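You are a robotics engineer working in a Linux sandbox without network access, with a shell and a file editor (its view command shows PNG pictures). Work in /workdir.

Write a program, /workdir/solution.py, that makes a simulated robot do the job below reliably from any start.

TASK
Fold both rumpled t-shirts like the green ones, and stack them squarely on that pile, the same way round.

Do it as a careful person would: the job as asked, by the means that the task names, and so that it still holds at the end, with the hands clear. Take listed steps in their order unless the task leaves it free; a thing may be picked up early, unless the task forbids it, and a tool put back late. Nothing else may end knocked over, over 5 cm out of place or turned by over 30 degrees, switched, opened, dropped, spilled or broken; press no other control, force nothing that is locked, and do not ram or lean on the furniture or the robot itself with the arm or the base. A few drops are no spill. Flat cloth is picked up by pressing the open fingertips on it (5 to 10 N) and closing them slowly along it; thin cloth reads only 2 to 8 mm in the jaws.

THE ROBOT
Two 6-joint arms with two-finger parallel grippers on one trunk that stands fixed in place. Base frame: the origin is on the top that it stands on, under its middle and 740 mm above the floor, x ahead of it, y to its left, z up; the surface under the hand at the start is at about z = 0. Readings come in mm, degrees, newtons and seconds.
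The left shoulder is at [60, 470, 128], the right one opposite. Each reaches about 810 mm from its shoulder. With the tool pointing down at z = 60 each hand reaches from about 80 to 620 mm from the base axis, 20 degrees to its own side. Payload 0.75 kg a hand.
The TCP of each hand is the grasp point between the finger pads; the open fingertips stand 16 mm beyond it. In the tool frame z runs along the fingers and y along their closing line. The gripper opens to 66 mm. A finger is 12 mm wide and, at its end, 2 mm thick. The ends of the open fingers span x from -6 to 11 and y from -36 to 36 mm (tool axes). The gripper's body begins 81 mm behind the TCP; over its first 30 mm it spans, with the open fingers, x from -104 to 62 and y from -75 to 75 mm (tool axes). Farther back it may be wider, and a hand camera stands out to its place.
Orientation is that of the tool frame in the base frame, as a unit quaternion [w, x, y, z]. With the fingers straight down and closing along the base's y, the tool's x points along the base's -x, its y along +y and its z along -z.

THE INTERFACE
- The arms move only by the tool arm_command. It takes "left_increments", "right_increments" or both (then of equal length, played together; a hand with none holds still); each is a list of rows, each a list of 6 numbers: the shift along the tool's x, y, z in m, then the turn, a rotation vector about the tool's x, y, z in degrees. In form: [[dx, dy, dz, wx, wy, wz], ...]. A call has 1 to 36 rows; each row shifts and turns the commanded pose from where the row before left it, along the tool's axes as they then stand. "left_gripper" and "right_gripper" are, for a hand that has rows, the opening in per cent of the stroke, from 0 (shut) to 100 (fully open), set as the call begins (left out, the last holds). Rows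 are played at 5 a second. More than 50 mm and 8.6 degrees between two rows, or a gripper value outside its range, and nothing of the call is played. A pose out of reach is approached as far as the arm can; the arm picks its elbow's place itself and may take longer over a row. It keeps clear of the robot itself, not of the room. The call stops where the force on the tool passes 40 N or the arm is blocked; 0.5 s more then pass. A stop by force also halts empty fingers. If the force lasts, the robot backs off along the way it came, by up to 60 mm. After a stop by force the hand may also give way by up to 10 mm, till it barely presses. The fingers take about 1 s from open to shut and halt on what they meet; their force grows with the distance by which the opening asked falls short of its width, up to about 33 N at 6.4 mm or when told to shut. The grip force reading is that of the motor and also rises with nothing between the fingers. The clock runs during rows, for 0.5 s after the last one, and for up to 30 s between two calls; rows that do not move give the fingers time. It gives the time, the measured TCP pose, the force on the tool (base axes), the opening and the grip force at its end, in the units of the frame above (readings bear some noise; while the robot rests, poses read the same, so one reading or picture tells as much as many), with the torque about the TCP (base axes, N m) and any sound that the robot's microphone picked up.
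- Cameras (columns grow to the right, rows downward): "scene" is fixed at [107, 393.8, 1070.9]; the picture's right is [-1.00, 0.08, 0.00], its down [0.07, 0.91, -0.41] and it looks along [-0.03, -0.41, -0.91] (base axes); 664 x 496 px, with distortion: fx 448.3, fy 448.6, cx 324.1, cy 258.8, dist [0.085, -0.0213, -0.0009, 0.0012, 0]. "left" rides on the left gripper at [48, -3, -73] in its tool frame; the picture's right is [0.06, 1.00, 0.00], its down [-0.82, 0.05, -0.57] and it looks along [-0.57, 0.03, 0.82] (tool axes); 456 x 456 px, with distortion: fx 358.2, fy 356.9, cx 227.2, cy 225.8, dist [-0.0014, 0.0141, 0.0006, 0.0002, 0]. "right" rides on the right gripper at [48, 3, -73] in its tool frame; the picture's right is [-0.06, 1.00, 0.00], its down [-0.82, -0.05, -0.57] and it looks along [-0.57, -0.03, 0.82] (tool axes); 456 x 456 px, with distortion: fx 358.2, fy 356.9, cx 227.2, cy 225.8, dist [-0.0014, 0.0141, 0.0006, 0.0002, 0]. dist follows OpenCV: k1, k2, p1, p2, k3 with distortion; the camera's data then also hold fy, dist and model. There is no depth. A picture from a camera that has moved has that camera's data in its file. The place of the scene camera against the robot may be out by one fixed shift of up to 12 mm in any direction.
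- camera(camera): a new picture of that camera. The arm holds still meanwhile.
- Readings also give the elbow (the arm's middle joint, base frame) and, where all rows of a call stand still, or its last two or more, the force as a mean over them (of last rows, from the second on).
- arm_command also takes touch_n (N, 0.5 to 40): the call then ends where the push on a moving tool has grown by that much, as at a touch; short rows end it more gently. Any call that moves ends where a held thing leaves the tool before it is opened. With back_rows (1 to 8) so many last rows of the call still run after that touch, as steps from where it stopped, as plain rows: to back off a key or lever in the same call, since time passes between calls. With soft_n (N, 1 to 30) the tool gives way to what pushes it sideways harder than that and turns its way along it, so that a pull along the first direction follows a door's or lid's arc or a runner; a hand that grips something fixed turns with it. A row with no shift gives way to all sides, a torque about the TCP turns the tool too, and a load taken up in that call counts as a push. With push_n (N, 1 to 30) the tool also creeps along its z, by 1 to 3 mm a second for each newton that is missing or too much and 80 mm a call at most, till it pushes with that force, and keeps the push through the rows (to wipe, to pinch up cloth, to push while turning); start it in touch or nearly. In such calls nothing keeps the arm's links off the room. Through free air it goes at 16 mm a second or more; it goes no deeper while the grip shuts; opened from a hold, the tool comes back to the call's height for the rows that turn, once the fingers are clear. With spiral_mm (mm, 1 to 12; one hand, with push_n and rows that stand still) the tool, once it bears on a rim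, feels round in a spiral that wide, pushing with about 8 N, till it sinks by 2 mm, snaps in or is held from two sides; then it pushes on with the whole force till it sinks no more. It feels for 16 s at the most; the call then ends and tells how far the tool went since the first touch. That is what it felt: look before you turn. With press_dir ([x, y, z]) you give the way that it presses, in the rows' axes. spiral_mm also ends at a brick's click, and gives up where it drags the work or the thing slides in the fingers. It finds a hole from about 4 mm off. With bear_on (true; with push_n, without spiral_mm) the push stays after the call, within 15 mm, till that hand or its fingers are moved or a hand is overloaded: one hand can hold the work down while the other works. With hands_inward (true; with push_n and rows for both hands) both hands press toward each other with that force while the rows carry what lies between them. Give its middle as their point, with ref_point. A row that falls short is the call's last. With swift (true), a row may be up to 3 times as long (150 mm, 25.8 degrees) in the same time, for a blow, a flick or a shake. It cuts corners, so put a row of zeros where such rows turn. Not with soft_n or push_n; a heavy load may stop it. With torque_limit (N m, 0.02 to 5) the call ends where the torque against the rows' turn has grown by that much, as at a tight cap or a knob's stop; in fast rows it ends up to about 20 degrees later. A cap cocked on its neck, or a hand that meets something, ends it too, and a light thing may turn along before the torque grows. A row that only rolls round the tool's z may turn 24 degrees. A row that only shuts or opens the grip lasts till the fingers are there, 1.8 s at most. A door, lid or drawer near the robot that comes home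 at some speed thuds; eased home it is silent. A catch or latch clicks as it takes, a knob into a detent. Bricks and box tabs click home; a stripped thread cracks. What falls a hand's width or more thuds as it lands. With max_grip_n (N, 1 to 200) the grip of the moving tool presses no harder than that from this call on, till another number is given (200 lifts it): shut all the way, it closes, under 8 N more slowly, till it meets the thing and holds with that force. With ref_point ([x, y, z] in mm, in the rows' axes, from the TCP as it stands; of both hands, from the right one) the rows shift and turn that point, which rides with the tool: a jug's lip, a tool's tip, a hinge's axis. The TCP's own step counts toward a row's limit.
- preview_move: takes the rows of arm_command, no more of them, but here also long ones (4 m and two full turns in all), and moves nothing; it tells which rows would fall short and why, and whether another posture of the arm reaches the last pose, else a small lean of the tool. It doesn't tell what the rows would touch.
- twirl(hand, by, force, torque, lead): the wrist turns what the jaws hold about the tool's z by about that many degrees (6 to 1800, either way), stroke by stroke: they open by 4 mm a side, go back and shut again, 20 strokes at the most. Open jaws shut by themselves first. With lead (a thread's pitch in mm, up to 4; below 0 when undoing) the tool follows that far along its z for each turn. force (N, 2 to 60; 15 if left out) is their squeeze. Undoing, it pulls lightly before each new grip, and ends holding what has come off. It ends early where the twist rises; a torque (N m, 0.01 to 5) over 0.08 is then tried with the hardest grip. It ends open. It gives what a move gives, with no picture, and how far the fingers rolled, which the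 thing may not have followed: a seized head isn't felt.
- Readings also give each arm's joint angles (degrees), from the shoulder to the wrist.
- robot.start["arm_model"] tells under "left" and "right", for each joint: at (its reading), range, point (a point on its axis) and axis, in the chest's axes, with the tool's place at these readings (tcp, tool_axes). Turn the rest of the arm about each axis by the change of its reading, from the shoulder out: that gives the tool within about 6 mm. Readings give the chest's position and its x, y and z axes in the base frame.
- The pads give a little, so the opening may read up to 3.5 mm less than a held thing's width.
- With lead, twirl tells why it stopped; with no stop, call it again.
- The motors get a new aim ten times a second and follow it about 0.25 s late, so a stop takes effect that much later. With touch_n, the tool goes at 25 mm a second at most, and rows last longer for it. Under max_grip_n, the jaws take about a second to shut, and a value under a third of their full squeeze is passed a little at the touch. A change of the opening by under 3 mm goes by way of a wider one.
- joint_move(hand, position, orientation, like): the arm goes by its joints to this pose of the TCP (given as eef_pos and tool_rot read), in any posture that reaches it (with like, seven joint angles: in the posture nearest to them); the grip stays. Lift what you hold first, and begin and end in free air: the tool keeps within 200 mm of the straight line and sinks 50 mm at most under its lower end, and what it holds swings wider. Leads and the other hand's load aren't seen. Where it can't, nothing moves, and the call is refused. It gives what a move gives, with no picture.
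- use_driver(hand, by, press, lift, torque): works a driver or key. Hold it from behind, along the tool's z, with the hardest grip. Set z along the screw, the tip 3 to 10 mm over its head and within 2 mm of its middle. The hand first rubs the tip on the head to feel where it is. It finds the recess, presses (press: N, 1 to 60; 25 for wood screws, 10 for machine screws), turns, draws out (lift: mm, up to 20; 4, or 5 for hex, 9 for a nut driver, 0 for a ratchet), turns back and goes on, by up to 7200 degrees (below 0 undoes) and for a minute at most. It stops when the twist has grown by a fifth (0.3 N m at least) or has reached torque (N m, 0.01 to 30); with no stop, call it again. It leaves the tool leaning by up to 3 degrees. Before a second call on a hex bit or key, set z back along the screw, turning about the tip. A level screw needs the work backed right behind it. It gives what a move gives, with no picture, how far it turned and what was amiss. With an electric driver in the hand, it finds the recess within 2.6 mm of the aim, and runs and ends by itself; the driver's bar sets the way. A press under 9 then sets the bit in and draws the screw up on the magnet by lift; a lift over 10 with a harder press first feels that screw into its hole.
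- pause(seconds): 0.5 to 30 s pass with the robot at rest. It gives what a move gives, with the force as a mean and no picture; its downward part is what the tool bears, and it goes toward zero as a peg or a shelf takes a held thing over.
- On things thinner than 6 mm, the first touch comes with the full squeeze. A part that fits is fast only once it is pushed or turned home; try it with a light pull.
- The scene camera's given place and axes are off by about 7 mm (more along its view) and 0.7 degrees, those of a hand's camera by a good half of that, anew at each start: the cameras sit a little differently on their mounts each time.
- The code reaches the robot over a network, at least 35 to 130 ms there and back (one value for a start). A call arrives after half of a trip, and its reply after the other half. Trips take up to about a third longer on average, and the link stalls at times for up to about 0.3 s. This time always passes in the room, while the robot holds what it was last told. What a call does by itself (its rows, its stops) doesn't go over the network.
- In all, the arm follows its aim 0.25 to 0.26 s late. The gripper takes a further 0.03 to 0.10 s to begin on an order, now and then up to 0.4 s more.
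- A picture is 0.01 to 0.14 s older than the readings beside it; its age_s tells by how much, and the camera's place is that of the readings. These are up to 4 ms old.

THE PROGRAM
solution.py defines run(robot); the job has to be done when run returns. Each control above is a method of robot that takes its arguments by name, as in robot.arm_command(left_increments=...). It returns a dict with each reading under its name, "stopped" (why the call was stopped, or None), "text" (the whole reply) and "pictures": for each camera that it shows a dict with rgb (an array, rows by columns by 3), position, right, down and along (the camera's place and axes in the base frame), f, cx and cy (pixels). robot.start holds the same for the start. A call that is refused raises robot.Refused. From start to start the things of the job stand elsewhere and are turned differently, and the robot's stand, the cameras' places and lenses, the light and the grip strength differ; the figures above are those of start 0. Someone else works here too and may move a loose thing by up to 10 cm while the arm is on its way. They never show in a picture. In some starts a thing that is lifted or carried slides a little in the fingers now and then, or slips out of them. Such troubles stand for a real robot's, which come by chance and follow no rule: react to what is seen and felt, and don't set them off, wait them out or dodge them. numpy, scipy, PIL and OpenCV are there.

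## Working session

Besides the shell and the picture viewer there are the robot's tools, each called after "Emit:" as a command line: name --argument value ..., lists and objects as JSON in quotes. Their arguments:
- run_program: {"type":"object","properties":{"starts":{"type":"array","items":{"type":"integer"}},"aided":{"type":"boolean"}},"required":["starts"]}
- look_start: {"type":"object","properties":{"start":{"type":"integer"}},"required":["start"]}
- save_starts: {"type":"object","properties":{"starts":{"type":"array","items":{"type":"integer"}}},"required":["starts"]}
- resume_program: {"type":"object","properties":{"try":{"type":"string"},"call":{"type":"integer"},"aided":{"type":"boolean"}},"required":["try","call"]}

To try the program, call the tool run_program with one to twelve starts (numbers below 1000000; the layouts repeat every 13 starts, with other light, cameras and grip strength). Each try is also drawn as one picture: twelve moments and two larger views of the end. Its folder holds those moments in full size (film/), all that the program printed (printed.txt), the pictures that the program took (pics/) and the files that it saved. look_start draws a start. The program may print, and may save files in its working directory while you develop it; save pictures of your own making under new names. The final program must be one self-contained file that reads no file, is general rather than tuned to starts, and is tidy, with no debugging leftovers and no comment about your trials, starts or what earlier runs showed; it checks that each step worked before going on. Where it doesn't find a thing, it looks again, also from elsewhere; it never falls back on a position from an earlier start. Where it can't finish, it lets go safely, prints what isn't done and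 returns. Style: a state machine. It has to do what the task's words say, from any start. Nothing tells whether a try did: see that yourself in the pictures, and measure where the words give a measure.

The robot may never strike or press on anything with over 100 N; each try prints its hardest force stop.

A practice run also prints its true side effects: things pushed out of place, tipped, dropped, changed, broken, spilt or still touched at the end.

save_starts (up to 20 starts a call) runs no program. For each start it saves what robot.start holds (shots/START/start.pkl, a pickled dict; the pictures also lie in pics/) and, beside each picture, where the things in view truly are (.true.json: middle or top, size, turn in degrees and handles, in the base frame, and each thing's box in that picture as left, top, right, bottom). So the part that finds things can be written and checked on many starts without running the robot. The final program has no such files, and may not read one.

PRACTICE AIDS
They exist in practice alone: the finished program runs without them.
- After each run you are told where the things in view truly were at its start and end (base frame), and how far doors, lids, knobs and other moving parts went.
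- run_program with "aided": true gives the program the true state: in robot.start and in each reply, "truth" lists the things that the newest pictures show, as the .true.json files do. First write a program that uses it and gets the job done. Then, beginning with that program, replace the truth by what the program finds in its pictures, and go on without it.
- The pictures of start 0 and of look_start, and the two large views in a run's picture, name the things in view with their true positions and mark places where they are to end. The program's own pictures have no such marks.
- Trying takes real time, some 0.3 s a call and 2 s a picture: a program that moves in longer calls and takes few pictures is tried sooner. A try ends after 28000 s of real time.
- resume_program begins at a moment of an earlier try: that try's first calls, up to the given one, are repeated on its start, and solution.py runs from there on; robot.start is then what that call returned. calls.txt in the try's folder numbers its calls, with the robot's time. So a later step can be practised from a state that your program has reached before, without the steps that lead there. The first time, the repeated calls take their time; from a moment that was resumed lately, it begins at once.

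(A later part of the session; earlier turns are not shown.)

```bash
cd /workdir && cat src/e_hands.py; cat src/dbg.py
```

```text
# ---------------------------------------------------------------- handling cloth

TRAVEL_HEIGHT = 125.0
PINCH_GAP, PINCH_PUSH = 34.0, 6.0


class Setback(Exception):
    """A step did not work, so the shirt has to be looked at anew."""


class Missed(Setback):
    """The cloth was not caught and lies much as it did, so the step may be tried again."""


class Grip:
    """Where the open jaws come down, and the heading along which they close.

    With slant, the finger toward that heading stands higher. With follow at 1, that finger keeps its place as they close.
    """

    def __init__(self, centre, closing, gap=PINCH_GAP, slant=0.0, follow=0.0):
        self.centre, self.closing, self.gap, self.slant = np.asarray(centre, float), closing, gap, slant
        ahead, self.raised = gap / 2 * towards(slant)
        self.shift = follow * ahead * towards(closing)
        self.held = self.centre + ahead * towards(closing)


def edge_grip(edge, inward, bite, gap=PINCH_GAP, slant=0.0, follow=0.0):
    """A grip with one finger outside an edge and the other that far inside it."""
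    return Grip(edge + (bite - gap / 2 * towards(slant)[0]) * inward, heading(inward), gap, slant, follow)


def arc(start, end, height):
    """Way points that turn held cloth over like a page, from one pose to another."""
    return [start + (end - start) * share + [0, 0, height * lift, 0, 0, 0]
            for share, lift in ((0.1, 0.65), (0.45, 1), (0.8, 0.7), (1, 0.15), (1, 0))]


class Hands:
    """Looks for cloth, pinches it up, carries it and lets it go. Places are on the map unless they are poses."""

    def __init__(self, robot):
        self.arms = Arms(robot)
        self.eyes = Eyes(robot, self.arms)
        self.offset = {h: np.zeros(2) for h in HANDS}
        self.floor = {h: 0.0 for h in HANDS}
        self.tried = []

    # -------- looking

    def rest(self, hand, watched, choice=0):
        """A pose beside the work in which the arm does not hide the watched places from the scene camera."""
        arms, camera = self.arms, self.eyes.scene_camera
        rays = np.c_[watched, np.zeros(len(watched))] - camera
        rays /= np.linalg.norm(rays, axis=1)[:, None]
        ranked = []
        for inward in (0, -20, 25, 50, 70):
            bearing = -SIDE[hand] * inward
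            p = pose(arms.shoulder[hand][:2] + 320 * towards(bearing), 260 if inward < 0 else 200, bearing)
            if p[1] < 500:
                balls = arms.balls(hand, p)
                gaps = np.linalg.norm(np.cross((balls[:, :3] - camera)[:, None], rays), axis=2) - balls[:, 3:]
                ranked.append((np.mean(gaps.min(axis=0) < 15) + abs(inward) / 1000, p))
        return sorted(ranked, key=lambda r: r[0])[choice % len(ranked)][1]

    def travel(self, ways, **options):
        """Takes empty hands up from the table and through their way points."""
        arms = self.arms
        arms.move({h: [arms.at_height(h, max(TRAVEL_HEIGHT, arms.aim[h][2])), *way] for h, way in ways.items()},
                  swing=True, speed=400, swift=True, **options)

    def park(self, watched, hands=HANDS, choice=0):
        ways = {h: [self.rest(h, watched, choice)] for h in hands}
        ways = {h: way for h, way in ways.items() if norm(way[0] - self.arms.aim[h]) > 1}
        if ways:
            self.travel(ways, wait=1)
            for h in ways:
                log('   resync', h, self.arms.lag(h))
                self.arms.resync(h)

    def view_from(self, hand, p):
        self.travel({hand: [p]}, wait=2, jaws={hand: STROKE})
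        return self.eyes.view(hand)

    def view_of(self, xy):
        """The view of a place on the table by the nearer hand's camera."""
        arms = self.arms
        hand = arms.nearest_hand(xy)
        bearing, radius = arms.bearing(hand, xy), np.clip(arms.radius(hand, xy) - 110, 220, 450)
        return self.view_from(hand, pose(arms.shoulder[hand][:2] + radius * towards(bearing), 270.0, bearing))

    def scene_views(self, watched):
        for choice in range(4):
            self.park(watched, choice=choice)
            yield self.eyes.view("scene")

    def hand_views(self):
        for hand, inward in itertools.product(HANDS, (85, 55, 25, 0)):
            yield self.view_of(self.arms.shoulder[hand][:2] + 380 * towards(-SIDE[hand] * inward))

    def look(self, colour, watched, z):
        """The cloth as the scene camera sees it with the arms out of the way; the hands' cameras add what it misses."""
        off_scene = self.eyes.off_scene
        best, hidden = None, 0.9
        for tries, view in enumerate(self.scene_views(watched)):
            sight = view.sight(colour, z).main_part()
            if sight.hidden_share(off_scene) < hidden:
                best, hidden = sight, sight.hidden_share(off_scene)
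            log('look', area(sight.cloth), sight.hidden_share(off_scene))
            if hidden < 0.12 + 0.06 * tries:
                break
        if best is None:
            best = max((view.sight(colour, z).main_part() for view in self.hand_views()), key=lambda s: area(s.cloth))
            if area(best.cloth) < 8000:
                raise Setback("a shirt is not to be seen")
            return best
        cut_off = MAP_XY[best.cloth & off_scene]
        if len(cut_off) > 40:
            spot = cut_off.mean(axis=0)
            near = self.view_of(spot).sight(colour, z)
            shift, agreement = match(near, best, spot, np.zeros(2), 50.0, 130.0)
            log('patched', spot, shift, agreement)
            best = best.patched(off_scene, near, shift).main_part()
        return best

    def locate(self, hand, sight, colour, z):
        """Finds, with the hand's camera, how far its readings lie from the map here."""
        tips = self.arms.tips(hand)[:2]
        guess, doubt = self.eyes.offset(hand, tips)
        offset, agreement = match(self.eyes.view(hand).sight(colour, z), sight, tips, guess, doubt + 6)
        log('match', hand, tips, 'guess', guess, 'got', offset, agreement)
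        if agreement > 0.88 and norm(offset - guess) < 3 * doubt + 15:
            self.eyes.learn(hand, tips, offset, 5.0)
            return offset
        return guess

    # -------- taking hold

    def holds(self, hand):
        return self.arms.jaws[hand] == 0 and 0.8 < self.arms.opening(hand) < 25

    def held_at(self, hand):
        return self.arms.tips(hand)[:2] - self.offset[hand]

    def postures(self, grips, care, level=0.0, **limits):
        """The poses for these grips, and their cost."""
        arms = self.arms
        return arms.best_postures({h: arms.postures(h, self.eyes.for_arm(h, g.centre), level, g.closing, care, g.slant, **limits)
                                   for h, g in grips.items()})

    def press(self, ways, push, **options):
        """A move in which the hands also creep along their fingers till they push with this force."""
        arms = self.arms
        arms.move(ways, push_n=push, **options)
        for h in ways:
            fingers = arms.axes(h)[:, 2]
            crept = np.r_[fingers * (fingers @ (arms.tips(h) - arms.sent[h][:3]) + 1.5), 0, 0, 0]
            arms.sent[h], arms.aim[h] = arms.sent[h] + crept, arms.aim[h] + crept

    def touch_down(self, grips, sight, colour, care=1.0, level=0.0, thickness=4.0, hover=32.0, push=PINCH_PUSH, **limits):
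        """Sets the open fingertips on the cloth at each grip, led by the hands' cameras."""
        arms = self.arms
        self.tried += [grip.centre for grip in grips.values()]
        poses, _ = self.postures(grips, care, level, **limits)
        if not poses:
            raise Setback("the hands cannot get at the cloth")
        log('pinch', {h: np.round(p).tolist() for h, p in poses.items()}, arms.clearance(poses))
        ways = {}
        for h, p in poses.items():
            heights = level + hover + grips[h].raised + np.array([45, 15, 0])
            ways[h] = [pose(p, z, *p[3:]) for z in (max(TRAVEL_HEIGHT, heights[0]), *heights)]
        self.travel(ways, jaws={h: g.gap for h, g in grips.items()})
        if self.eyes.view("scene").sight(colour, level + thickness).has_moved_since(sight):
            raise Missed("the shirt has been moved")
        for h, grip in grips.items():
            self.offset[h] = self.locate(h, sight, colour, level + thickness)
            step = grip.centre - self.held_at(h)
            low = level + max(thickness - grip.raised, grip.raised) + 8
            ways[h] = [arms.shifted(h, step, down) + np.r_[0, 0, 0, arms.lag(h)[3:]] for down in (-5, low - arms.tips(h)[2])]
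        arms.move(ways, speed=120)
        misses = {h: g.centre - self.held_at(h) for h, g in grips.items()}
        self.press({h: arms.shifted(h, np.clip(miss, -6, 6)) for h, miss in misses.items()}, push, wait=3 + int(thickness / 4))
        too_light = {h: arms.aim[h] for h in grips if arms.push(h) < 0.6 * push}
        if too_light and thickness < 20:
            self.press(too_light, push, wait=2)
        for h in grips: log('contact', h, 'miss', grips[h].centre - self.held_at(h), 'z', arms.tips(h)[2] - grips[h].raised, 'F', arms.push(h))
        if P.get('peek'): peek(self, *grips)

    def pinch(self, grips, sight, colour, rock=0.0, **how):
        """Presses the open fingertips on the cloth at each grip and closes them along it."""
        arms = self.arms
        self.touch_down(grips, sight, colour, **how)
        ease = {h: np.clip((arms.push(h) - 15) / 3, -1.5, 3) for h in grips}
        arms.move({h: arms.shifted(h, g.shift, ease[h], rock * towards(g.closing)) for h, g in grips.items()},
                  speed=30, wait=3, jaws={h: 0.0 for h in grips})
        for h in grips:
            self.floor[h] = arms.tips(h)[2]
            log('pinched', h, 'miss', grips[h].held - self.held_at(h), arms.tips(h)[2], arms.opening(h))
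        if P.get('peek'): peek(self, *grips)
        if not all(self.holds(h) for h in grips):
            self.let_go({h: -2 * g.shift for h, g in grips.items()})
            raise Missed("a hand caught no cloth")

    # -------- carrying and letting go

    def carry(self, ways, holding=None, **options):
        """A move after which the hands must still hold their cloth."""
        self.arms.move(ways, **options)
        for hand in ways if holding is None else holding:
            if not self.holds(hand):
                raise Setback(f"the cloth slipped from the {hand} hand")

    def trace(self, ways, holding=None, **options):
        """Goes through the way points one by one, each time making up for the lag of the soft joints."""
        arms = self.arms
        for points in zip(*ways.values()):
            lags = {h: arms.lag(h) if arms.tips(h)[2] > self.floor[h] + 3 else pose((0, 0), 10, 0) for h in ways}
            self.carry({h: p + lags[h] for h, p in zip(ways, points)}, holding, **options)
            log('   traced', {h: (p - arms.measured(h)).round().astype(int).tolist() for h, p in zip(ways, points)})
            if P.get('peek', 0) > 1: peek(self, 'scene')

    def let_go(self, wipes, gap=22.0):
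        """Opens the jaws and draws each hand off low in its direction, which brushes the pinched edge flat."""
        arms = self.arms
        ways = {h: [arms.measured(h) + np.r_[share * wipe, 0, 0, 0, 0] for share in (0.5, 1)] for h, wipe in wipes.items()}
        arms.stay(wipes, jaws={h: gap for h in wipes})
        if any(wipe.any() for wipe in wipes.values()):
            self.trace(ways, [], speed=120)
        arms.move({h: arms.shifted(h, 0.2 * wipe, 75) for h, wipe in wipes.items()})

    def set_down(self, place):
        """Lowers what the hands still hold onto the table near this place, and opens them."""
        arms = self.arms
        holding = [h for h in HANDS if self.holds(h)]
        if any(arms.tips(h)[2] > 50 for h in holding):
            self.park([place], [h for h in HANDS if h not in holding])
            step = place - np.mean([arms.aim[h][:2] for h in holding], axis=0)
            step -= np.clip(step, -60, 60)
            rise = max(0.0, 320 - arms.aim[holding[0]][2]) if norm(step) > 120 else 0.0
            arms.move({h: [arms.shifted(h, 0.1 * step, 0.7 * rise), arms.shifted(h, step, rise),
                           arms.shifted(h, step, 50 - arms.aim[h][2]) * [1, 1, 1, 1, 0.4, 0]] for h in holding})
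        self.let_go({h: np.zeros(2) for h in HANDS}, gap=45.0)

import os, time, pickle, json
START = int(os.getcwd().split('start')[-1].split('_')[0]) if 'start' in os.getcwd() else -1
_T0 = time.time()
def log(*a):
    with open('log.txt', 'a') as f:
        print(f'[{time.time()-_T0:5.0f}]', *[np.round(x, 1).tolist() if isinstance(x, np.ndarray) else (round(float(x), 2) if isinstance(x, (float, np.floating)) else x) for x in a], file=f)
class Spy:
    def __init__(s, r):
        s._r = r; s.start = r.start; s.Refused = r.Refused; s.n = 0; s.truth = r.start.get('truth'); s.last = r.start
        os.makedirs('rec', exist_ok=True)
        pickle.dump(r.start, open('rec/000_start.pkl', 'wb'))
    def th(s, name):
        for t in s.truth or []:
            if t['name'].startswith(name): return t
    def __getattr__(s, name):
        def f(**kw):
            r = getattr(s._r, name)(**kw); s.n += 1; s.last = {**s.last, **r}
            if r.get('truth'): s.truth = r['truth']
            if name == 'camera':
                pickle.dump(s.last, open(f"rec/{s.n:03d}_{kw['camera']}.pkl", 'wb'))
                log(f"   #{s.n} pic {kw['camera']}")
            else:
                o = {k: v for k, v in kw.items() if 'incr' not in k}
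                for h in HANDS:
                    if h + '_increments' in kw:
                        log(f"   #{s.n} t={r['clock']:.1f} {h[0]} n={len(kw[h+'_increments'])} p={r[h+'_eef_pos']} F={r[h+'_contact_force']} o={r[h+'_opening']} ff={r[h+'_finger_force']}", ' '.join(f'{k}={v if not isinstance(v,float) else round(v)}' for k, v in o.items()), ('STOP ' + r['stopped'][:110]) if r['stopped'] else '')
                ex = [l for l in r['text'].split('\n') if not l.startswith(('left_', 'right_', 'chest', 'clock', 'left joints', 'right joints', 'stopped'))]
                if ex: log('      text:', ' | '.join(ex)[:300])
            return r
        return f
def guard(f):
    def g(robot):
        import traceback
        try: f(robot)
        except Exception: log('CRASH', traceback.format_exc()); print('CRASH', traceback.format_exc()[-200:])
    return g

P = {}
RESUME = None
class _Pk(pickle.Pickler):
    def persistent_id(s, o):
        if isinstance(o, Spy): return 'robot'
        if isinstance(o, type) and globals().get(o.__name__) is o and o.__name__ != 'Rotation': return o.__name__
def dump(job, state):
    import gzip
    with gzip.open(f'rec/state_{job.robot.n:03d}.gz', 'wb', 1) as f: _Pk(f, 4).dump((job, state.__name__, job.robot.n))
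def restore(robot, path):
    import gzip
    class U(pickle.Unpickler):
        def persistent_load(s, k): return robot if k == 'robot' else globals()[k]
    job, name, robot.n = U(gzip.open(path, 'rb')).load()
    robot.last = {**job.arms.reading, **robot.last}
    return job, getattr(job, P.get('state', name))
def peek(job, *cams):
    for c in cams or ('scene', 'left', 'right'): job.eyes.robot.camera(camera=c)
_move = Arms.move
def _logged(s, ways, **k):
    r = _move(s, ways, **k)
    with open('lags.txt', 'a') as f:
        for h in ways: print(json.dumps([s.robot.n, h, s.sent[h].round(2).tolist(), s.measured(h).round(2).tolist(), list(s.reading[h + '_joint angles']), 'push_n' in k]), file=f)
    return r
Arms.move = _logged
```

```bash
cd /workdir && head -c 29000 src/f_job.py
```

```text
# ---------------------------------------------------------------- the job
# The shirts are laid out and folded on the free table between the trunk, the pile and the table's front edge.

MIDDLE = -58.0
NEAR_LIMIT, FAR_LIMIT, BEYOND_EDGE = 116.0, 460.0, 545.0
WORK_AREA = np.array([[60, 190], [500, 190], [500, -330], [60, -330]], float)
HANGING_PLACE, STRIP_PLACE = np.array([290.0, -70.0]), np.array([228.0, -115.0])
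BOARD_X, BOARD_HEADING, STRIP_HEADING = 222.0, 85.0, 15.0
MOST_LAYS, MOST_SETBACKS, MOST_REFOLDS = 24, 16, 2


class Shirt:
    def __init__(self, colour, cloth):
        self.colour = colour
        self.last_seen = MAP_XY[cloth][::97]
        self.frame = None
        self.sides_folded = self.lays = self.opened = self.spreads = self.refolds = self.pulls = 0


class Job:
    """The state machine: each state does one step and returns the next state."""

    def __init__(self, robot):
        self.robot = robot
        self.hands = Hands(robot)
        self.arms, self.eyes = self.hands.arms, self.hands.eyes
        self.waiting, self.stacked, self.faults = [], [], []
        self.shirt = self.sight = self.pile = self.pile_seen = None
        self.setbacks = []

    # -------- looking

    def look(self, shirt, z=4.0):
        self.sight = self.hands.look(shirt.colour, shirt.last_seen, z)
        shirt.last_seen = MAP_XY[self.sight.cloth][::97]
        return self.sight

    def view_pile(self, colour, z):
        """A view from above of the pile, whose top has this colour."""
        hand = self.pile.hand if self.pile else self.arms.nearest_hand(self.pile_seen)
        for _ in range(3):
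            view = self.hands.view_from(hand, self.arms.tipped(hand, self.pile_seen - [45.0, 0.0], 300.0, 0.0, (-15.0, 0.0)))
            cloth = view.sight(colour, z).main_part().cloth
            if area(cloth) < 2000:
                raise Setback("the top of the pile is not what it should be")
            centre = MAP_XY[cloth].mean(axis=0)
            if not 18 < norm(centre - self.pile_seen) < 140:
                break
            self.pile_seen = centre
        return view

    def survey(self):
        self.waiting = []
        for view in itertools.chain(self.hands.scene_views(evenly(WORK_AREA, 60.0)), self.hands.hand_views()):
            for colour in find_colours(view):
                if all(abs(wrap(heading(colour) - heading(s.colour))) > 25 for s in self.waiting):
                    self.waiting.append(Shirt(colour, view.sight(colour, 20.0).main_part().cloth))
            green = view.sight(GREEN, 30.0).main_part().cloth
            if area(green) > 2000:
                self.pile_seen = MAP_XY[green].mean(axis=0)
            if len(self.waiting) >= 2 and self.pile_seen is not None:
                self.waiting = sorted(self.waiting[:2], key=lambda s: s.last_seen[:, 0].mean())
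                return self.measure_pile
        raise Missed("the two shirts and the pile are not all to be seen")

    def measure_pile(self):
        """Sees the pile from above, feels its height, and places it exactly by a close look at its print."""
        arms, hand = self.arms, self.arms.nearest_hand(self.pile_seen)
        scene, above = self.eyes.view("scene"), self.view_pile(GREEN, 35.0)
        self.hands.travel({hand: [pose(self.pile_seen, 80.0, 0.0)]})
        for _ in range(8):
            top = arms.tips(hand)[2]
            self.hands.press({hand: arms.aim[hand]}, PINCH_PUSH, wait=5)
            if top - arms.tips(hand)[2] < 4:
                break
        top = arms.tips(hand)[2]
        chest = near = above.print_centre(GREEN, top)
        for _ in range(2):
            if near is not None:
                arms.move({hand: [arms.at_height(hand, top + 50), pose(near - [25.0, 0.0], top + 50, 0.0)]})
                near = self.eyes.view(hand).print_centre(GREEN, top)
        if near is None:
            raise Missed("the print on the pile is not to be seen")
        on_map = scene.print_centre(GREEN, top)
        if on_map is not None and norm(near - on_map) < 45:
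            self.eyes.learn(hand, near, near - on_map, 4.0)
        cloth = above.sight(GREEN, top - 12).main_part().cloth
        block = min((Block(cloth, angle) for angle in (0, 90, 180, 270)), key=lambda b: b.frame.local(chest)[0])
        self.pile = arms.obstacle = Pile(hand, block, near - chest, top)
        log('pile', self.pile.frame().origin, block.frame.angle, block.size, 'top', top, 'off', near - chest, 'near', near, 'map', on_map, block.frame.local(chest))
        return self.next_shirt

    def pile_on_map(self):
        return np.array([self.eyes.for_map(self.pile.hand, corner) for corner in self.pile.corners()])

    def next_shirt(self):
        if not self.waiting or len(self.stacked) >= LIMIT:
            return self.finish
        self.shirt = self.waiting.pop(0)
        return self.make_room

    def make_room(self):
        """Draws a shirt that waits its turn out of the work area."""
        for shirt in self.waiting:
            sight = self.look(shirt, 15.0)
            intruding = MAP_XY[sight.cloth & filled([WORK_AREA])]
            if len(intruding) * CELL ** 2 > 600 and shirt.pulls < 3:
                centre = MAP_XY[sight.cloth].mean(axis=0)
                hand = self.arms.nearest_hand(centre)
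                self.hands.pinch({hand: Grip(centre, 0.0, 55.0)}, sight, shirt.colour, care=0.0, thickness=25.0, hover=80.0)
                goal = np.array([360.0, np.clip(centre[1] + SIDE[hand] * (np.ptp(intruding[:, 1]) + 40), -510, 510)])
                way = [pose(goal + self.hands.offset[hand], z, self.arms.aim[hand][3]) for z in (55.0, 35.0)]
                self.hands.carry({hand: [self.arms.at_height(hand, 55.0), *way]})
                self.hands.let_go({hand: np.zeros(2)}, gap=55.0)
                shirt.last_seen = shirt.last_seen + goal - centre
                shirt.pulls += 1
                return self.make_room
        return self.assess

    # -------- spreading a shirt out

    def assess(self):
        """Sees how open the shirt lies, and picks the step that brings it nearer to lying flat and face down."""
        shirt, sight = self.shirt, self.look(self.shirt)
        if shirt.lays >= MOST_LAYS:
            self.faults.append("a shirt would not lie flat")
            return self.finish
        if area(sight.cloth) < 0.42 * area(filled([PATTERN])) or area(sight.cloth & filled([self.pile_on_map()])) > 3000:
            return self.unfurl
        shirt.frame, overlap = fit_open(sight)
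        local = shirt.frame.local(MAP_XY[sight.cloth])
        collar = min(reach(local, 0, side * NECK[1]) - reach(local, 0, side * SHOULDER[1]) for side in (1, -1))
        widths = [reach(local, 1, along) - reach(local, 1, along, -1) for along in (30, 120, 200)]
        lengths = [reach(local, 0, side * NECK[1]) - reach(local, 0, side * SHOULDER[1], -1) for side in (1, -1)]
        sleeves = [np.max(side * local[:, 1]) - HEM[1] for side in (1, -1)]
        log('open?', overlap, shirt.frame.origin, shirt.frame.angle, 'print', area(sight.printed), 'collar', collar, 'widths', np.array(widths), 'lengths', np.array(lengths), 'sleeves', np.array(sleeves))
        if overlap < 0.8 or collar < 15:
            return self.open_out
        if area(sight.printed) > 500 or abs(wrap(shirt.frame.angle - BOARD_HEADING)) > 15 or not shirt.spreads:
            return self.spread
        if min(widths) < 2 * HEM[1] - 28 or min(lengths) < NECK[0] - 28:
            return self.spread if shirt.spreads < 3 else self.unfurl
        if min(sleeves) < 22 and shirt.spreads < 3:
            return self.spread
        shirt.sides_folded = shirt.spreads = 0
        return self.fold_side

    def fresh(self, xy):
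        """Whether no grip has been tried at this place since the shirt was last laid down."""
        return all(norm(xy - tried) > 35 for tried in self.hands.tried)

    def take_by_tip(self):
        arms, hands = self.arms, self.hands
        options = []
        for tip, inward, share in corners_of(self.sight) + [(deepest(self.sight.cloth), towards(0), 1.0)]:
            hand = arms.nearest_hand(tip)
            grip = {hand: Grip(tip + 12 * inward, heading(inward) + 90, 44.0)}
            cramped = sum(max(0, by) for by in (240 - arms.radius(hand, tip), abs(tip[1]) - 530, 170 - norm(tip), 4 * (tip[0] - FAR_LIMIT)))
            options.append((share + hands.postures(grip, 0.2)[1] / 10000 + cramped / 200 - self.fresh(tip), hand, grip))
        _, hand, grip = min(options, key=lambda o: o[0])
        hands.pinch(grip, self.sight, self.shirt.colour, care=0.2, thickness=6.0, hover=55.0)
        return hand

    def take_off_pile(self):
        hand, level = self.pile.hand, self.pile.top
        sight = self.look(self.shirt, level + 20)
        grip = {hand: Grip(deepest(sight.cloth & filled([self.pile_on_map()])), 0.0)}
        self.hands.pinch(grip, sight, self.shirt.colour, care=0.0, level=level, thickness=20.0, hover=80.0, push=4.0)
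        self.hands.carry({hand: self.arms.at_height(hand, level + 380)})
        return hand

    def unfurl(self):
        """Hangs the shirt from a tip, takes what hung lowest with the other hand, and lays it out between both."""
        arms, hands, colour = self.arms, self.hands, self.shirt.colour
        self.shirt.opened = self.shirt.spreads = 0
        on_pile = area(self.sight.cloth & filled([self.pile_on_map()])) > 0.4 * area(self.sight.cloth)
        hand = self.take_off_pile() if on_pile else self.take_by_tip()
        for turn in range(3):
            other = OTHER[hand]
            self.trail(hand)
            sight = self.eyes.view("scene").sight(colour, 4.0).main_part()
            holder = self.eyes.for_map(hand, arms.tips(hand))
            tips = [c for c in corners_of(sight) if SIDE[hand] * (holder[1] - c[0][1]) > 100]
            if not tips:
                raise Setback("the shirt's far tip is not to be seen")
            tip, inward, _ = max(tips, key=lambda c: norm(c[0] - holder))
            hands.pinch({other: Grip(tip + 14 * inward, heading(inward) + 90, 44.0)}, sight, colour, care=0.2)
            span = norm(arms.tips("left") - arms.tips("right"))
            log('span', span)
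            if span > 385 - 60 * turn or turn == 2:
                break
            hands.let_go({hand: np.zeros(2)}, gap=55.0)
            hand = other
        turn = 90 - heading(arms.tips("left") - arms.tips("right"))
        self.lay({h: arms.aim[h][3] + turn for h in HANDS}, span - 10, 300.0, 175.0, MIDDLE + 25, {h: np.zeros(2) for h in HANDS})
        return self.assess

    def trail(self, hand):
        """Lifts the shirt clear of the table and draws it out along it, so that its lowest tip lies farthest off."""
        arms, other = self.arms, OTHER[hand]
        high, low = {"left": ((300, -160), (145, 220)), "right": ((200, 100), (335, -285))}[hand]
        twist = arms.aim[hand][3] - arms.bearing(hand, arms.aim[hand])
        away = self.hands.rest(other, evenly(WORK_AREA, 60.0))
        way = [arms.at_height(hand, max(260.0, arms.aim[hand][2])), pose(high, 500.0, arms.bearing(hand, high) + twist, 70.0)]
        self.hands.carry({hand: way, other: [away, away]}, [hand], swing=True, speed=330, swift=True, wait=1)
        self.hands.carry({hand: pose(low, 120.0, arms.bearing(hand, low) + twist)})

    def laid_down(self, where):
        self.shirt.last_seen = evenly(where, 50.0)
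        self.shirt.lays += 1
        self.hands.tried.clear()

    def lay(self, yaws, span, height, end, middle, wipes):
        """Stretches the shirt between the hands and draws it back over the table's edge, till they are at x = end."""
        arms, hands = self.arms, self.hands

        def abreast(x, y, z, width, lean=20.0):
            poses = {}
            for h in HANDS:
                xy = self.eyes.for_arm(h, (x, y + SIDE[h] * width / 2))
                poses[h] = pose(xy, z, np.clip(yaws[h], arms.bearing(h, xy) - 160, arms.bearing(h, xy) + 160), lean)
            return poses

        def through(*stations):
            return {h: [station[h] for station in stations] for h in HANDS}

        centre = (arms.aim["left"][:2] + arms.aim["right"][:2]) / 2
        hands.carry(through({h: arms.at_height(h, max(110.0, arms.aim[h][2])) for h in HANDS},
                            abreast(max(centre[0], 300.0), MIDDLE - 20, height, span - 25)))
        hands.carry({h: arms.shifted(h, (0, SIDE[h] * 35)) for h in HANDS}, touch_n=7, speed=25)
        width = norm(self.eyes.for_map("left", arms.tips("left")) - self.eyes.for_map("right", arms.tips("right"))) - 4
        log('stretched', span, width)
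        hands.carry(through(abreast(BEYOND_EDGE, MIDDLE, height - 50, width), abreast(BEYOND_EDGE - 10, MIDDLE, 110.0, width),
                            abreast(end + 60, middle, 35.0, width, 12.0), abreast(end, middle, 12.0, width, 12.0)))
        hands.let_go(wipes)
        self.laid_down(WORK_AREA)

    def hold_and_lay(self, points, inward_heading, span, height, end):
        """Takes the shirt by two points of its edge, each with the direction into the cloth, and lays it out."""
        choices = []
        for pair in (points, points[::-1]):
            grips = {h: Grip(xy + 16 * inward, heading(inward) + 90) for h, (xy, inward) in zip(HANDS, pair)}
            turn = wrap(heading(pair[0][0] - pair[1][0]) - 90)
            choices.append((self.hands.postures(grips, 0.7)[1] + 0.5 * turn ** 2, grips, pair))
        _, grips, pair = min(choices, key=lambda c: c[0])
        self.hands.pinch(grips, self.sight, self.shirt.colour, care=0.7)
        line = self.arms.tips("left")[:2] - self.arms.tips("right")[:2]
        yaws = {}
        for h, (_, inward) in zip(HANDS, pair):
            relative = wrap(heading(inward) - heading(-SIDE[h] * line))
            wanted = -SIDE[h] * 90 + np.sign(relative) * (90 - inward_heading)
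            yaws[h] = self.arms.aim[h][3] + wrap(wanted - heading(inward))
        self.lay(yaws, span, height, end, MIDDLE, {h: -22 * towards(-SIDE[h] * inward_heading) for h in HANDS})

    def open_out(self):
        """Lays a doubled shirt out again, by its hem if both corners show, or else by what brings them to light."""
        lie = find_lies(self.sight)[0]
        corners = [c for c in corners_of(self.sight) if self.fresh(c[0])]
        self.shirt.opened += 1

        def showing(point):
            near = [c for c in corners if norm(c[0] - lie.place(point)) < 50]
            return min(near, key=lambda c: norm(c[0] - lie.place(point)) + 150 * c[2])[:2] if near else None

        hems, cuffs = [showing(p) for p in both_sides(HEM)], [showing(p) for p in both_sides(CUFF_TOP)]
        log('lie', lie.score, 'hems', [h and h[0].tolist() for h in hems], [h and h[0].tolist() for h in cuffs])
        holds = [(hems, 45, 2 * HEM[1] - 45, 410.0, NEAR_LIMIT), (cuffs, 70, 2 * CUFF_TOP[1] - 70, 340.0, 150.0),
                 ([hems[0], cuffs[0]], 45, 270.0, 400.0, 130.0), ([hems[1], cuffs[1]], 45, 270.0, 400.0, 130.0)]
        for points, *how in holds if lie.score > 0.65 and self.shirt.opened <= 4 else ():
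            if all(points) and norm(points[0][0] - points[1][0]) > 110:
                self.hold_and_lay(points, *how)
                return self.assess
        return self.unfurl

    def spread(self):
        """Takes the open shirt by its shoulders and drapes it, face down, along the table beside the pile."""
        arms, hands, frame = self.arms, self.hands, self.shirt.frame
        board = Frame((BOARD_X, min(self.pile_on_map()[:, 1].min() - 20, WORK_AREA[:, 1].max()) - NECK[0]), BOARD_HEADING)
        local = frame.local(MAP_XY[self.sight.cloth])
        face = -1 if area(self.sight.printed) > 500 else 1
        hold = np.clip(min(side * reach(local, 1, SHOULDER[0] - 24, side) for side in (1, -1)) - 14, 118, P.get('hold', 136))
        choices = []
        for side in (1, -1):
            asides = {h: side * SIDE[h] * hold for h in HANDS}
            grips = {h: edge_grip(frame.place((reach(local, 0, v), v)), -frame.ahead, 27.0, slant=3.0) for h, v in asides.items()}
            line = 90 + wrap(frame.angle + side * 90 - 90)
            choices.append((hands.postures(grips, 1.5)[1] + 1e6 * (abs(line - 90) > 110), grips, line, board.angle + side * face * 90))
        _, grips, line, new_line = min(choices, key=lambda c: c[0])
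        log('spread hold', hold, line, new_line, board.origin)
        hands.pinch(grips, self.sight, self.shirt.colour, care=1.5)
        yaws = {h: arms.aim[h][3] - line - wrap(arms.aim[h][3] - line, 180.0) for h in HANDS}

        def stations(width, *rows):
            ways = {h: [] for h in HANDS}
            for (centre, z, angle), h in itertools.product(rows, HANDS):
                xy = self.eyes.for_arm(h, centre + SIDE[h] * width / 2 * towards(angle))
                # Low down, a hand that reaches over the pile stands upright to keep off it.
                lean = np.interp(z, (60, 250), (0, 32)) if h == self.pile.hand and xy[0] > centre[0] else 27 + 5 * SIDE[h]
                ways[h].append(pose(xy, hands.floor[h] + z, yaws[h] + angle, lean))
            return ways

        drop = np.interp(hold, (NECK[1], SHOULDER[1], CUFF_TOP[1]), (NECK[0], SHOULDER[0], CUFF_TOP[0])) - 27
        hands.carry(stations(2 * hold - 14, (frame.place((drop - 70, 0)), 130, line), (HANGING_PLACE, drop + 60, (line + new_line) / 2),
                             (board.place((60, -25)), drop + 50, new_line)))
        hands.trace(stations(2 * hold - 4, (board.place((-30, -5)), drop + 25, new_line)), wait=2)
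        drape = ((40, drop - 70), (drop - 55, 130), (drop - 14, 55), (drop, 10))
        hands.trace(stations(2 * hold - 4, *[(board.place((along, 0)), z, new_line) for along, z in drape]), speed=200)
        hands.let_go({h: 32 * board.ahead for h in HANDS})
        self.laid_down(board.place(PATTERN))
        self.shirt.spreads += 1
        return self.assess

    # -------- folding

    def fold_side(self):
        """Takes a cuff and the corner of the hem below it, and turns that side over onto the back."""
        arms, hands, shirt = self.arms, self.hands, self.shirt
        side = (-1, 1)[shirt.sides_folded]
        shirt.frame = frame = side_frame(self.look(shirt), shirt.frame, side)
        log('frame', frame.origin, frame.angle)
        local = frame.local(MAP_XY[self.sight.cloth])
        crease = self.pile.block.size[1] / 2 + 3
        if shirt.sides_folded:
            first_crease = [-reach(local, 1, along, -1) for along in (20, 110, 200, 290)]
            log('other side', np.array(first_crease))
            if max(abs(c - crease) for c in first_crease) > 35:
                raise Setback("the first side did not stay folded")
        inward = -side * frame.aside
        grips = {h: edge_grip(frame.place((along, reach(local, 1, along, side))), inward, 30.0, gap=36.0, slant=3.0, follow=1.2)
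                 for h, along in zip(HANDS, (CUFF_TOP[0] - 18, 22.0))}
        hands.pinch(grips, self.sight, shirt.colour, care=2.0)
        ways = {}
        for h, grip in grips.items():
            at_cuff = h == "left"
            flap = side * frame.local(grip.held)[1] - crease - (0 if at_cuff else 4)
            height = hands.floor[h] + 15 + 5 * shirt.sides_folded * at_cuff
            end = arms.tipped(h, grip.held + 2 * flap * inward + hands.offset[h], height, arms.aim[h][3], arms.tilt(h) - 25 * inward)
            ways[h] = arc(arms.measured(h), end, 0.62 * flap + 18)
        hands.trace(ways, speed=160)
        hands.let_go({h: 30 * inward for h in HANDS})
        shirt.sides_folded += 1
        return self.fold_side if shirt.sides_folded < 2 else self.swing_strip

    def find_strip(self):
        """The frame of the shirt if it lies as a straight strip, or else None."""
        strip = Block(self.look(self.shirt, 8.0).cloth, self.shirt.frame.angle)
        log('strip', strip.frame.origin, strip.frame.angle, strip.size, strip.sticks_out, strip.full, np.array([[reach(strip.frame.local(MAP_XY[self.sight.cloth]), 1, u, s) for u in (-160, -80, 0, 80, 140)] for s in (1, -1)]))
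        sized = np.abs(strip.size - (NAPE[0], self.pile.block.size[1])).max() < 30
        return strip.frame if sized and strip.sticks_out < 30 and strip.full > 0.9 else None

    def swing_strip(self):
        """Slides the strip round under the open fingertips, to where both hands get at its shoulders."""
        arms, hands = self.arms, self.hands
        frame = self.find_strip()
        if frame is None:
            return self.assess
        spots = {h: (SIDE[h] * 135.0, 0.0) for h in HANDS}
        hands.touch_down({h: Grip(frame.place(spots[h]), frame.angle + 90, STROKE) for h in HANDS}, self.sight, self.shirt.colour,
                         thickness=12.0, hover=45.0, push=3.0)
        turn = wrap(STRIP_HEADING - frame.angle)
        ways = {h: [] for h in HANDS}
        for share, h in itertools.product((0.1, 0.4, 0.7, 1), HANDS):
            goal = Frame(frame.origin + share * (STRIP_PLACE - frame.origin), frame.angle + share * turn)
            ways[h].append(arms.shifted(h, goal.place(1.04 * np.array(spots[h])) - frame.place(spots[h])) + [0, 0, 0, share * turn, 0, 0])
        hands.press(ways, 3.0, speed=80)
        arms.move({h: arms.shifted(h, z=70) for h in HANDS})
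        self.shirt.frame = Frame(STRIP_PLACE, STRIP_HEADING)
        return self.fold_in_half

    def fold_in_half(self):
        """Takes the strip by its shoulders, draws it away from the trunk, and turns its upper half over onto the lower."""
        arms, hands = self.arms, self.hands
        frame = self.find_strip()
        if frame is None:
            return self.assess

        def hem_of(points):
            return np.median([reach(points, 0, aside, -1) for aside in (-50, 0, 50)])

        local = frame.local(MAP_XY[self.sight.cloth])
        hem, neck = hem_of(local), local[:, 0].max()
        grips = {}
        for h in HANDS:
            aside = reach(local, 1, neck - 70, SIDE[h]) - SIDE[h] * 20
            grips[h] = edge_grip(frame.place((reach(local, 0, aside), aside)), -frame.ahead, 33.0, gap=42.0, slant=3.0, follow=1.0)
        hands.pinch(grips, self.sight, self.shirt.colour, care=3.0, thickness=8.0, push=5.0, twists=(-130, 130))
        start = {h: arms.measured(h) for h in HANDS}
        hands.carry({h: [arms.shifted(h, along * frame.ahead - 2 * SIDE[h] * frame.aside, up) for along, up in ((25, 35), (125, 115))]
                     for h in HANDS}, speed=150)
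        towed = self.eyes.view("scene").sight(self.shirt.colour, 8.0).cloth & morph(self.sight.cloth, cv2.MORPH_DILATE, 40)
        local = frame.local(MAP_XY[towed])
        drawn = hem_of(local) - hem
        log('drawn', drawn)
        sides = [reach(local, 1, hem + drawn + 45, side) for side in (1, -1)]
        middle = np.mean(sides) if np.ptp(sides) > self.pile.block.size[1] - 30 else 0.0
        drawn = np.clip(drawn, 125, 185)
        overlap = np.clip(2 * self.pile.block.size[0] + 26 - (neck - hem), 14, 24)
        ways = {}
        for h, grip in grips.items():
            along, aside = frame.local(grip.held)
            end = frame.place((drawn + hem - overlap + neck - along, middle + aside - SIDE[h])) + hands.offset[h]
            end = arms.tipped(h, end, hands.floor[h] + 20, arms.aim[h][3], arms.tilt(h) + 12 * frame.ahead)
            ways[h] = arc(start[h] + np.r_[drawn * frame.ahead, 0, 0, 0, 0], end, 115.0)[1:]
        log('half', hem, neck, overlap, 'drawn', drawn, middle, {h: frame.local(g.held).round().tolist() for h, g in grips.items()})
        hands.trace(ways, speed=170)
        hands.let_go({h: -40 * frame.ahead for h in HANDS})
        self.shirt.frame = Frame(frame.origin, frame.angle + 180)
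        return self.stack

    # -------- stacking

    def flaw(self, packet, sight):
        """What keeps this folded shirt from being like those on the pile, or None."""
        if np.abs(packet.size - self.pile.block.size - 7).max() > 21:
            return "is not the size of the green ones"
        if packet.sticks_out > 14 or packet.full < 0.92:
            return "is not folded square"
        if area(sight.printed) < 2500 or abs(packet.frame.local(MAP_XY[sight.printed].mean(axis=0))[1]) > 22:
            return "does not show its front in the middle"
        return None

    def refold(self):
        """Whether the shirt may be folded once more."""
        self.shirt.refolds += 1
        return self.shirt.refolds <= MOST_REFOLDS

    def stack(self):
        """Takes the folded shirt by both sides near its open end, and drapes it onto the pile from the far edge."""
        arms, hands, pile = self.arms, self.hands, self.pile
        top = self.view_pile(pile.top_colour, pile.top).sight(pile.top_colour, pile.top - 12).main_part()
        log('pile again', Block(top.cloth, pile.block.frame.angle).frame.origin - pile.top_block.frame.origin, Block(top.cloth, pile.block.frame.angle).size)
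        pile.follow(Block(top.cloth, pile.block.frame.angle))
        packet = Block(self.look(self.shirt, 12.0).cloth, self.shirt.frame.angle)
        log('packet', packet.frame.origin, packet.frame.angle, packet.size, packet.sticks_out, packet.full, self.flaw(packet, self.sight))
        if self.flaw(packet, self.sight) and (self.refold() or packet.size.max() > 260):
            return self.unfurl
        frame, goal = packet.frame, pile.frame()
        local = frame.local(MAP_XY[self.sight.cloth])
        along = packet.size[0] / 2 - 48
        grips = {h: edge_grip(frame.place((along, reach(local, 1, along, -SIDE[h]))), SIDE[h] * frame.aside,
                              33.0, gap=45.0, slant=11.0, follow=0.7) for h in HANDS}
        hands.pinch(grips, self.sight, self.shirt.colour, rock=12.0, care=10.0, thickness=12.0, hover=45.0, push=5.0, twists=(-70, 115))
        turn, drop = wrap(goal.angle - frame.angle), along + packet.size[0] / 2
        start, tilts = dict(arms.aim), {h: arms.tilt(h) for h in HANDS}

        def stations(*rows):
            ways = {h: [] for h in HANDS}
            for (back, up), h in itertools.product(rows, HANDS):
                place = goal.place(frame.local(grips[h].held) - (back * drop, 0))
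                p = arms.tipped(h, place + hands.offset[h] - hands.offset[pile.hand], pile.top + 18 + up * drop,
                                start[h][3] + turn, turned(tilts[h], turn))
                # At full stretch the far arm cannot tip its hand sideways.
                ways[h].append(p if h == pile.hand else pose(p, *p[2:5]))
            return ways

        hands.carry({h: [arms.shifted(h, -0.1 * drop * frame.ahead, 0.5 * drop),
                         arms.shifted(h, -0.6 * drop * frame.ahead, pile.top + drop + 65)] for h in HANDS}, speed=150)
        hands.trace(stations((0.35, 1.35)), speed=170)
        if P.get('peek'): peek(self, 'scene')
        hands.trace(stations((0.75, 1.15)), speed=120, wait=1)
        hands.trace(stations((0.62, 0.7), (0.3, 0.45), (0.05, 0.2), (0, 0.05), (0, 0)), speed=120)
        if P.get('peek'): peek(self, 'scene')
        hands.let_go({h: -35 * SIDE[h] * goal.aside for h in HANDS}, gap=26.0)
        self.laid_down(self.pile_on_map())
        return self.check_stack

    def check_stack(self):
        pile, colour = self.pile, self.shirt.colour
        self.hands.park(self.shirt.last_seen, [OTHER[pile.hand]])
        height = pile.top + pile.SHIRT_HEIGHT
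        sight = self.view_pile(colour, height).sight(colour, height - 12).main_part()
        block = Block(sight.cloth, pile.block.frame.angle)
        flaw = self.flaw(block, sight)
        if np.abs(turned(block.corners() - pile.block.corners(), -pile.block.frame.angle)).max() > 26:
            flaw = "does not lie squarely on the pile"
        log('stacked', pile.block.frame.local(block.frame.origin), wrap(block.frame.angle - pile.block.frame.angle), block.size, block.sticks_out, block.full, flaw)
        if flaw and self.refold():
            return self.assess
        if flaw:
            self.faults.append(f"a stacked shirt {flaw}")
        pile.add(colour, block)
        self.stacked.append(self.shirt)
        return self.next_shirt

    # -------- setbacks and the end

    def after_setback(self, state, why):
        log('SETBACK', repr(why))
        self.setbacks.append((state, why))
        return self.recover if len(self.setbacks) <= MOST_SETBACKS + 2 else None

    def recover(self):
        """Puts down what the hands hold, and goes back to the step that can mend things."""
        state, why = next(s for s in reversed(self.setbacks) if s[0] != self.recover)
        if P.get('peeks'): peek(self, 'scene')
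        self.hands.set_down(HANGING_PLACE)
        if len(self.setbacks) >= MOST_SETBACKS or state == self.finish:
            self.faults.append(str(why))
            return self.finish
        if state in (self.survey, self.measure_pile):
            return self.survey
        if state == self.make_room:
            return state
        checks
```

```bash
cd /workdir && tail -c +29001 src/f_job.py; cat /tmp/m3.py; cat tools/ed.py
```

```text
_first = state in (self.swing_strip, self.fold_in_half, self.stack)
        may_repeat = checks_first or (state == self.fold_side and isinstance(why, Missed))
        return state if may_repeat and [s for s, _ in self.setbacks[-4:]].count(state) < 4 else self.assess

    def finish(self):
        self.hands.park(evenly(self.pile_on_map() if self.pile else WORK_AREA, 30.0))
        if P.get('peeks'): peek(self, 'scene')
        return None

    def report(self):
        if len(self.stacked) < 2:
            print(f"Not done: only {len(self.stacked)} of the 2 shirts folded and stacked.")
        for fault in self.faults:
            print(f"Not done: {fault}.")


def run(robot):
    robot = Spy(robot)
    if RESUME:
        job, state = RESUME(robot) if callable(RESUME) else restore(robot, RESUME)
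    else:
        job = Job(robot)
        state = job.survey
    while state:
        log('STATE', state.__name__)
        dump(job, state)
        P['peek'] = P.get('peeks', {}).get(state.__name__, 0)
        try:
            state = state()
        except (Blocked, Setback, robot.Refused) as why:
            state = job.after_setback(state, why)
        if (robot.last['clock'] > MAXCLOCK or state and state.__name__ in P.get('stop', ())) and state and state not in (job.finish, job.recover, job.check_stack):
            state = job.finish
    job.report()
import sys;sys.path.insert(0,'/workdir/tools')
from mock import *
G,r,J,go=setup(7,13)
fs=sorted(glob.glob('/workdir/runs/007_start7/rec/*scene.pkl'));r.load(fs[0])
for s in 'survey measure_pile next_shirt'.split(): go(s)
J.pile.block=G['Block'](G['filled']([np.array([[256,208],[444,208],[444,380],[256,380]])]),180);J.pile.offset*=0;J.pile.top=float(sys.argv[1]) if len(sys.argv)>1 else 36;J.flaw=lambda *a:None;J.pile.follow=lambda b:0
B=G['Frame']((222,-197),85)
for F in (G['Frame']((440,-47),182),G['Frame']((65,-55),0),B):
  for up in (0,1):
    r.load(fs[0]);r.draw(F.place(G['PATTERN']),(150,140,40));J.shirt.colour=J.waiting[0].colour;go('assess')
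    if up: J.sight.printed[200:220,300:320]=True
    go('spread');os.system('grep "] pinch " log.txt|tail -1')
F=B
r.load(fs[0]);r.draw(F.place(G['PATTERN']),(150,140,40));go('assess');go('fold_side')
r.load(fs[0]);r.draw(F.place(np.maximum(G['PATTERN'],[-9,-88])),(150,140,40));go('fold_side')
S=np.array([[0,90],[365,90],[385,50],[385,-50],[365,-90],[0,-90]])
r.load(fs[0]);r.draw(F.place(S),(150,140,40));go('swing_strip')
r.load(fs[0]);r.draw(J.shirt.frame.place(S-[190,0]),(150,140,40));go('fold_in_half')
r.load(fs[0]);r.draw(J.shirt.frame.place([[-150,88],[42,88],[42,-88],[-150,-88]]),(150,140,40));go('stack')
J.shirt.colour=G['GREEN'];go('check_stack')
J.setbacks.append((J.stack,G['Setback']('x')));J.arms.stay(['left'],jaws={'left':0});go('recover')
print(len(list(J.hands.hand_views())))
go('finish')
def sub(path, a, b):
    path='/workdir/src/'+path; s=open(path).read(); assert s.count(a)==1,(path,a,s.count(a)); open(path,'w').write(s.replace(a,b))
def between(path, a, b, new):
    path='/workdir/src/'+path; s=open(path).read(); i=s.index(a); j=s.index(b,i) if b else len(s); open(path,'w').write(s[:i]+new+s[j:])
```

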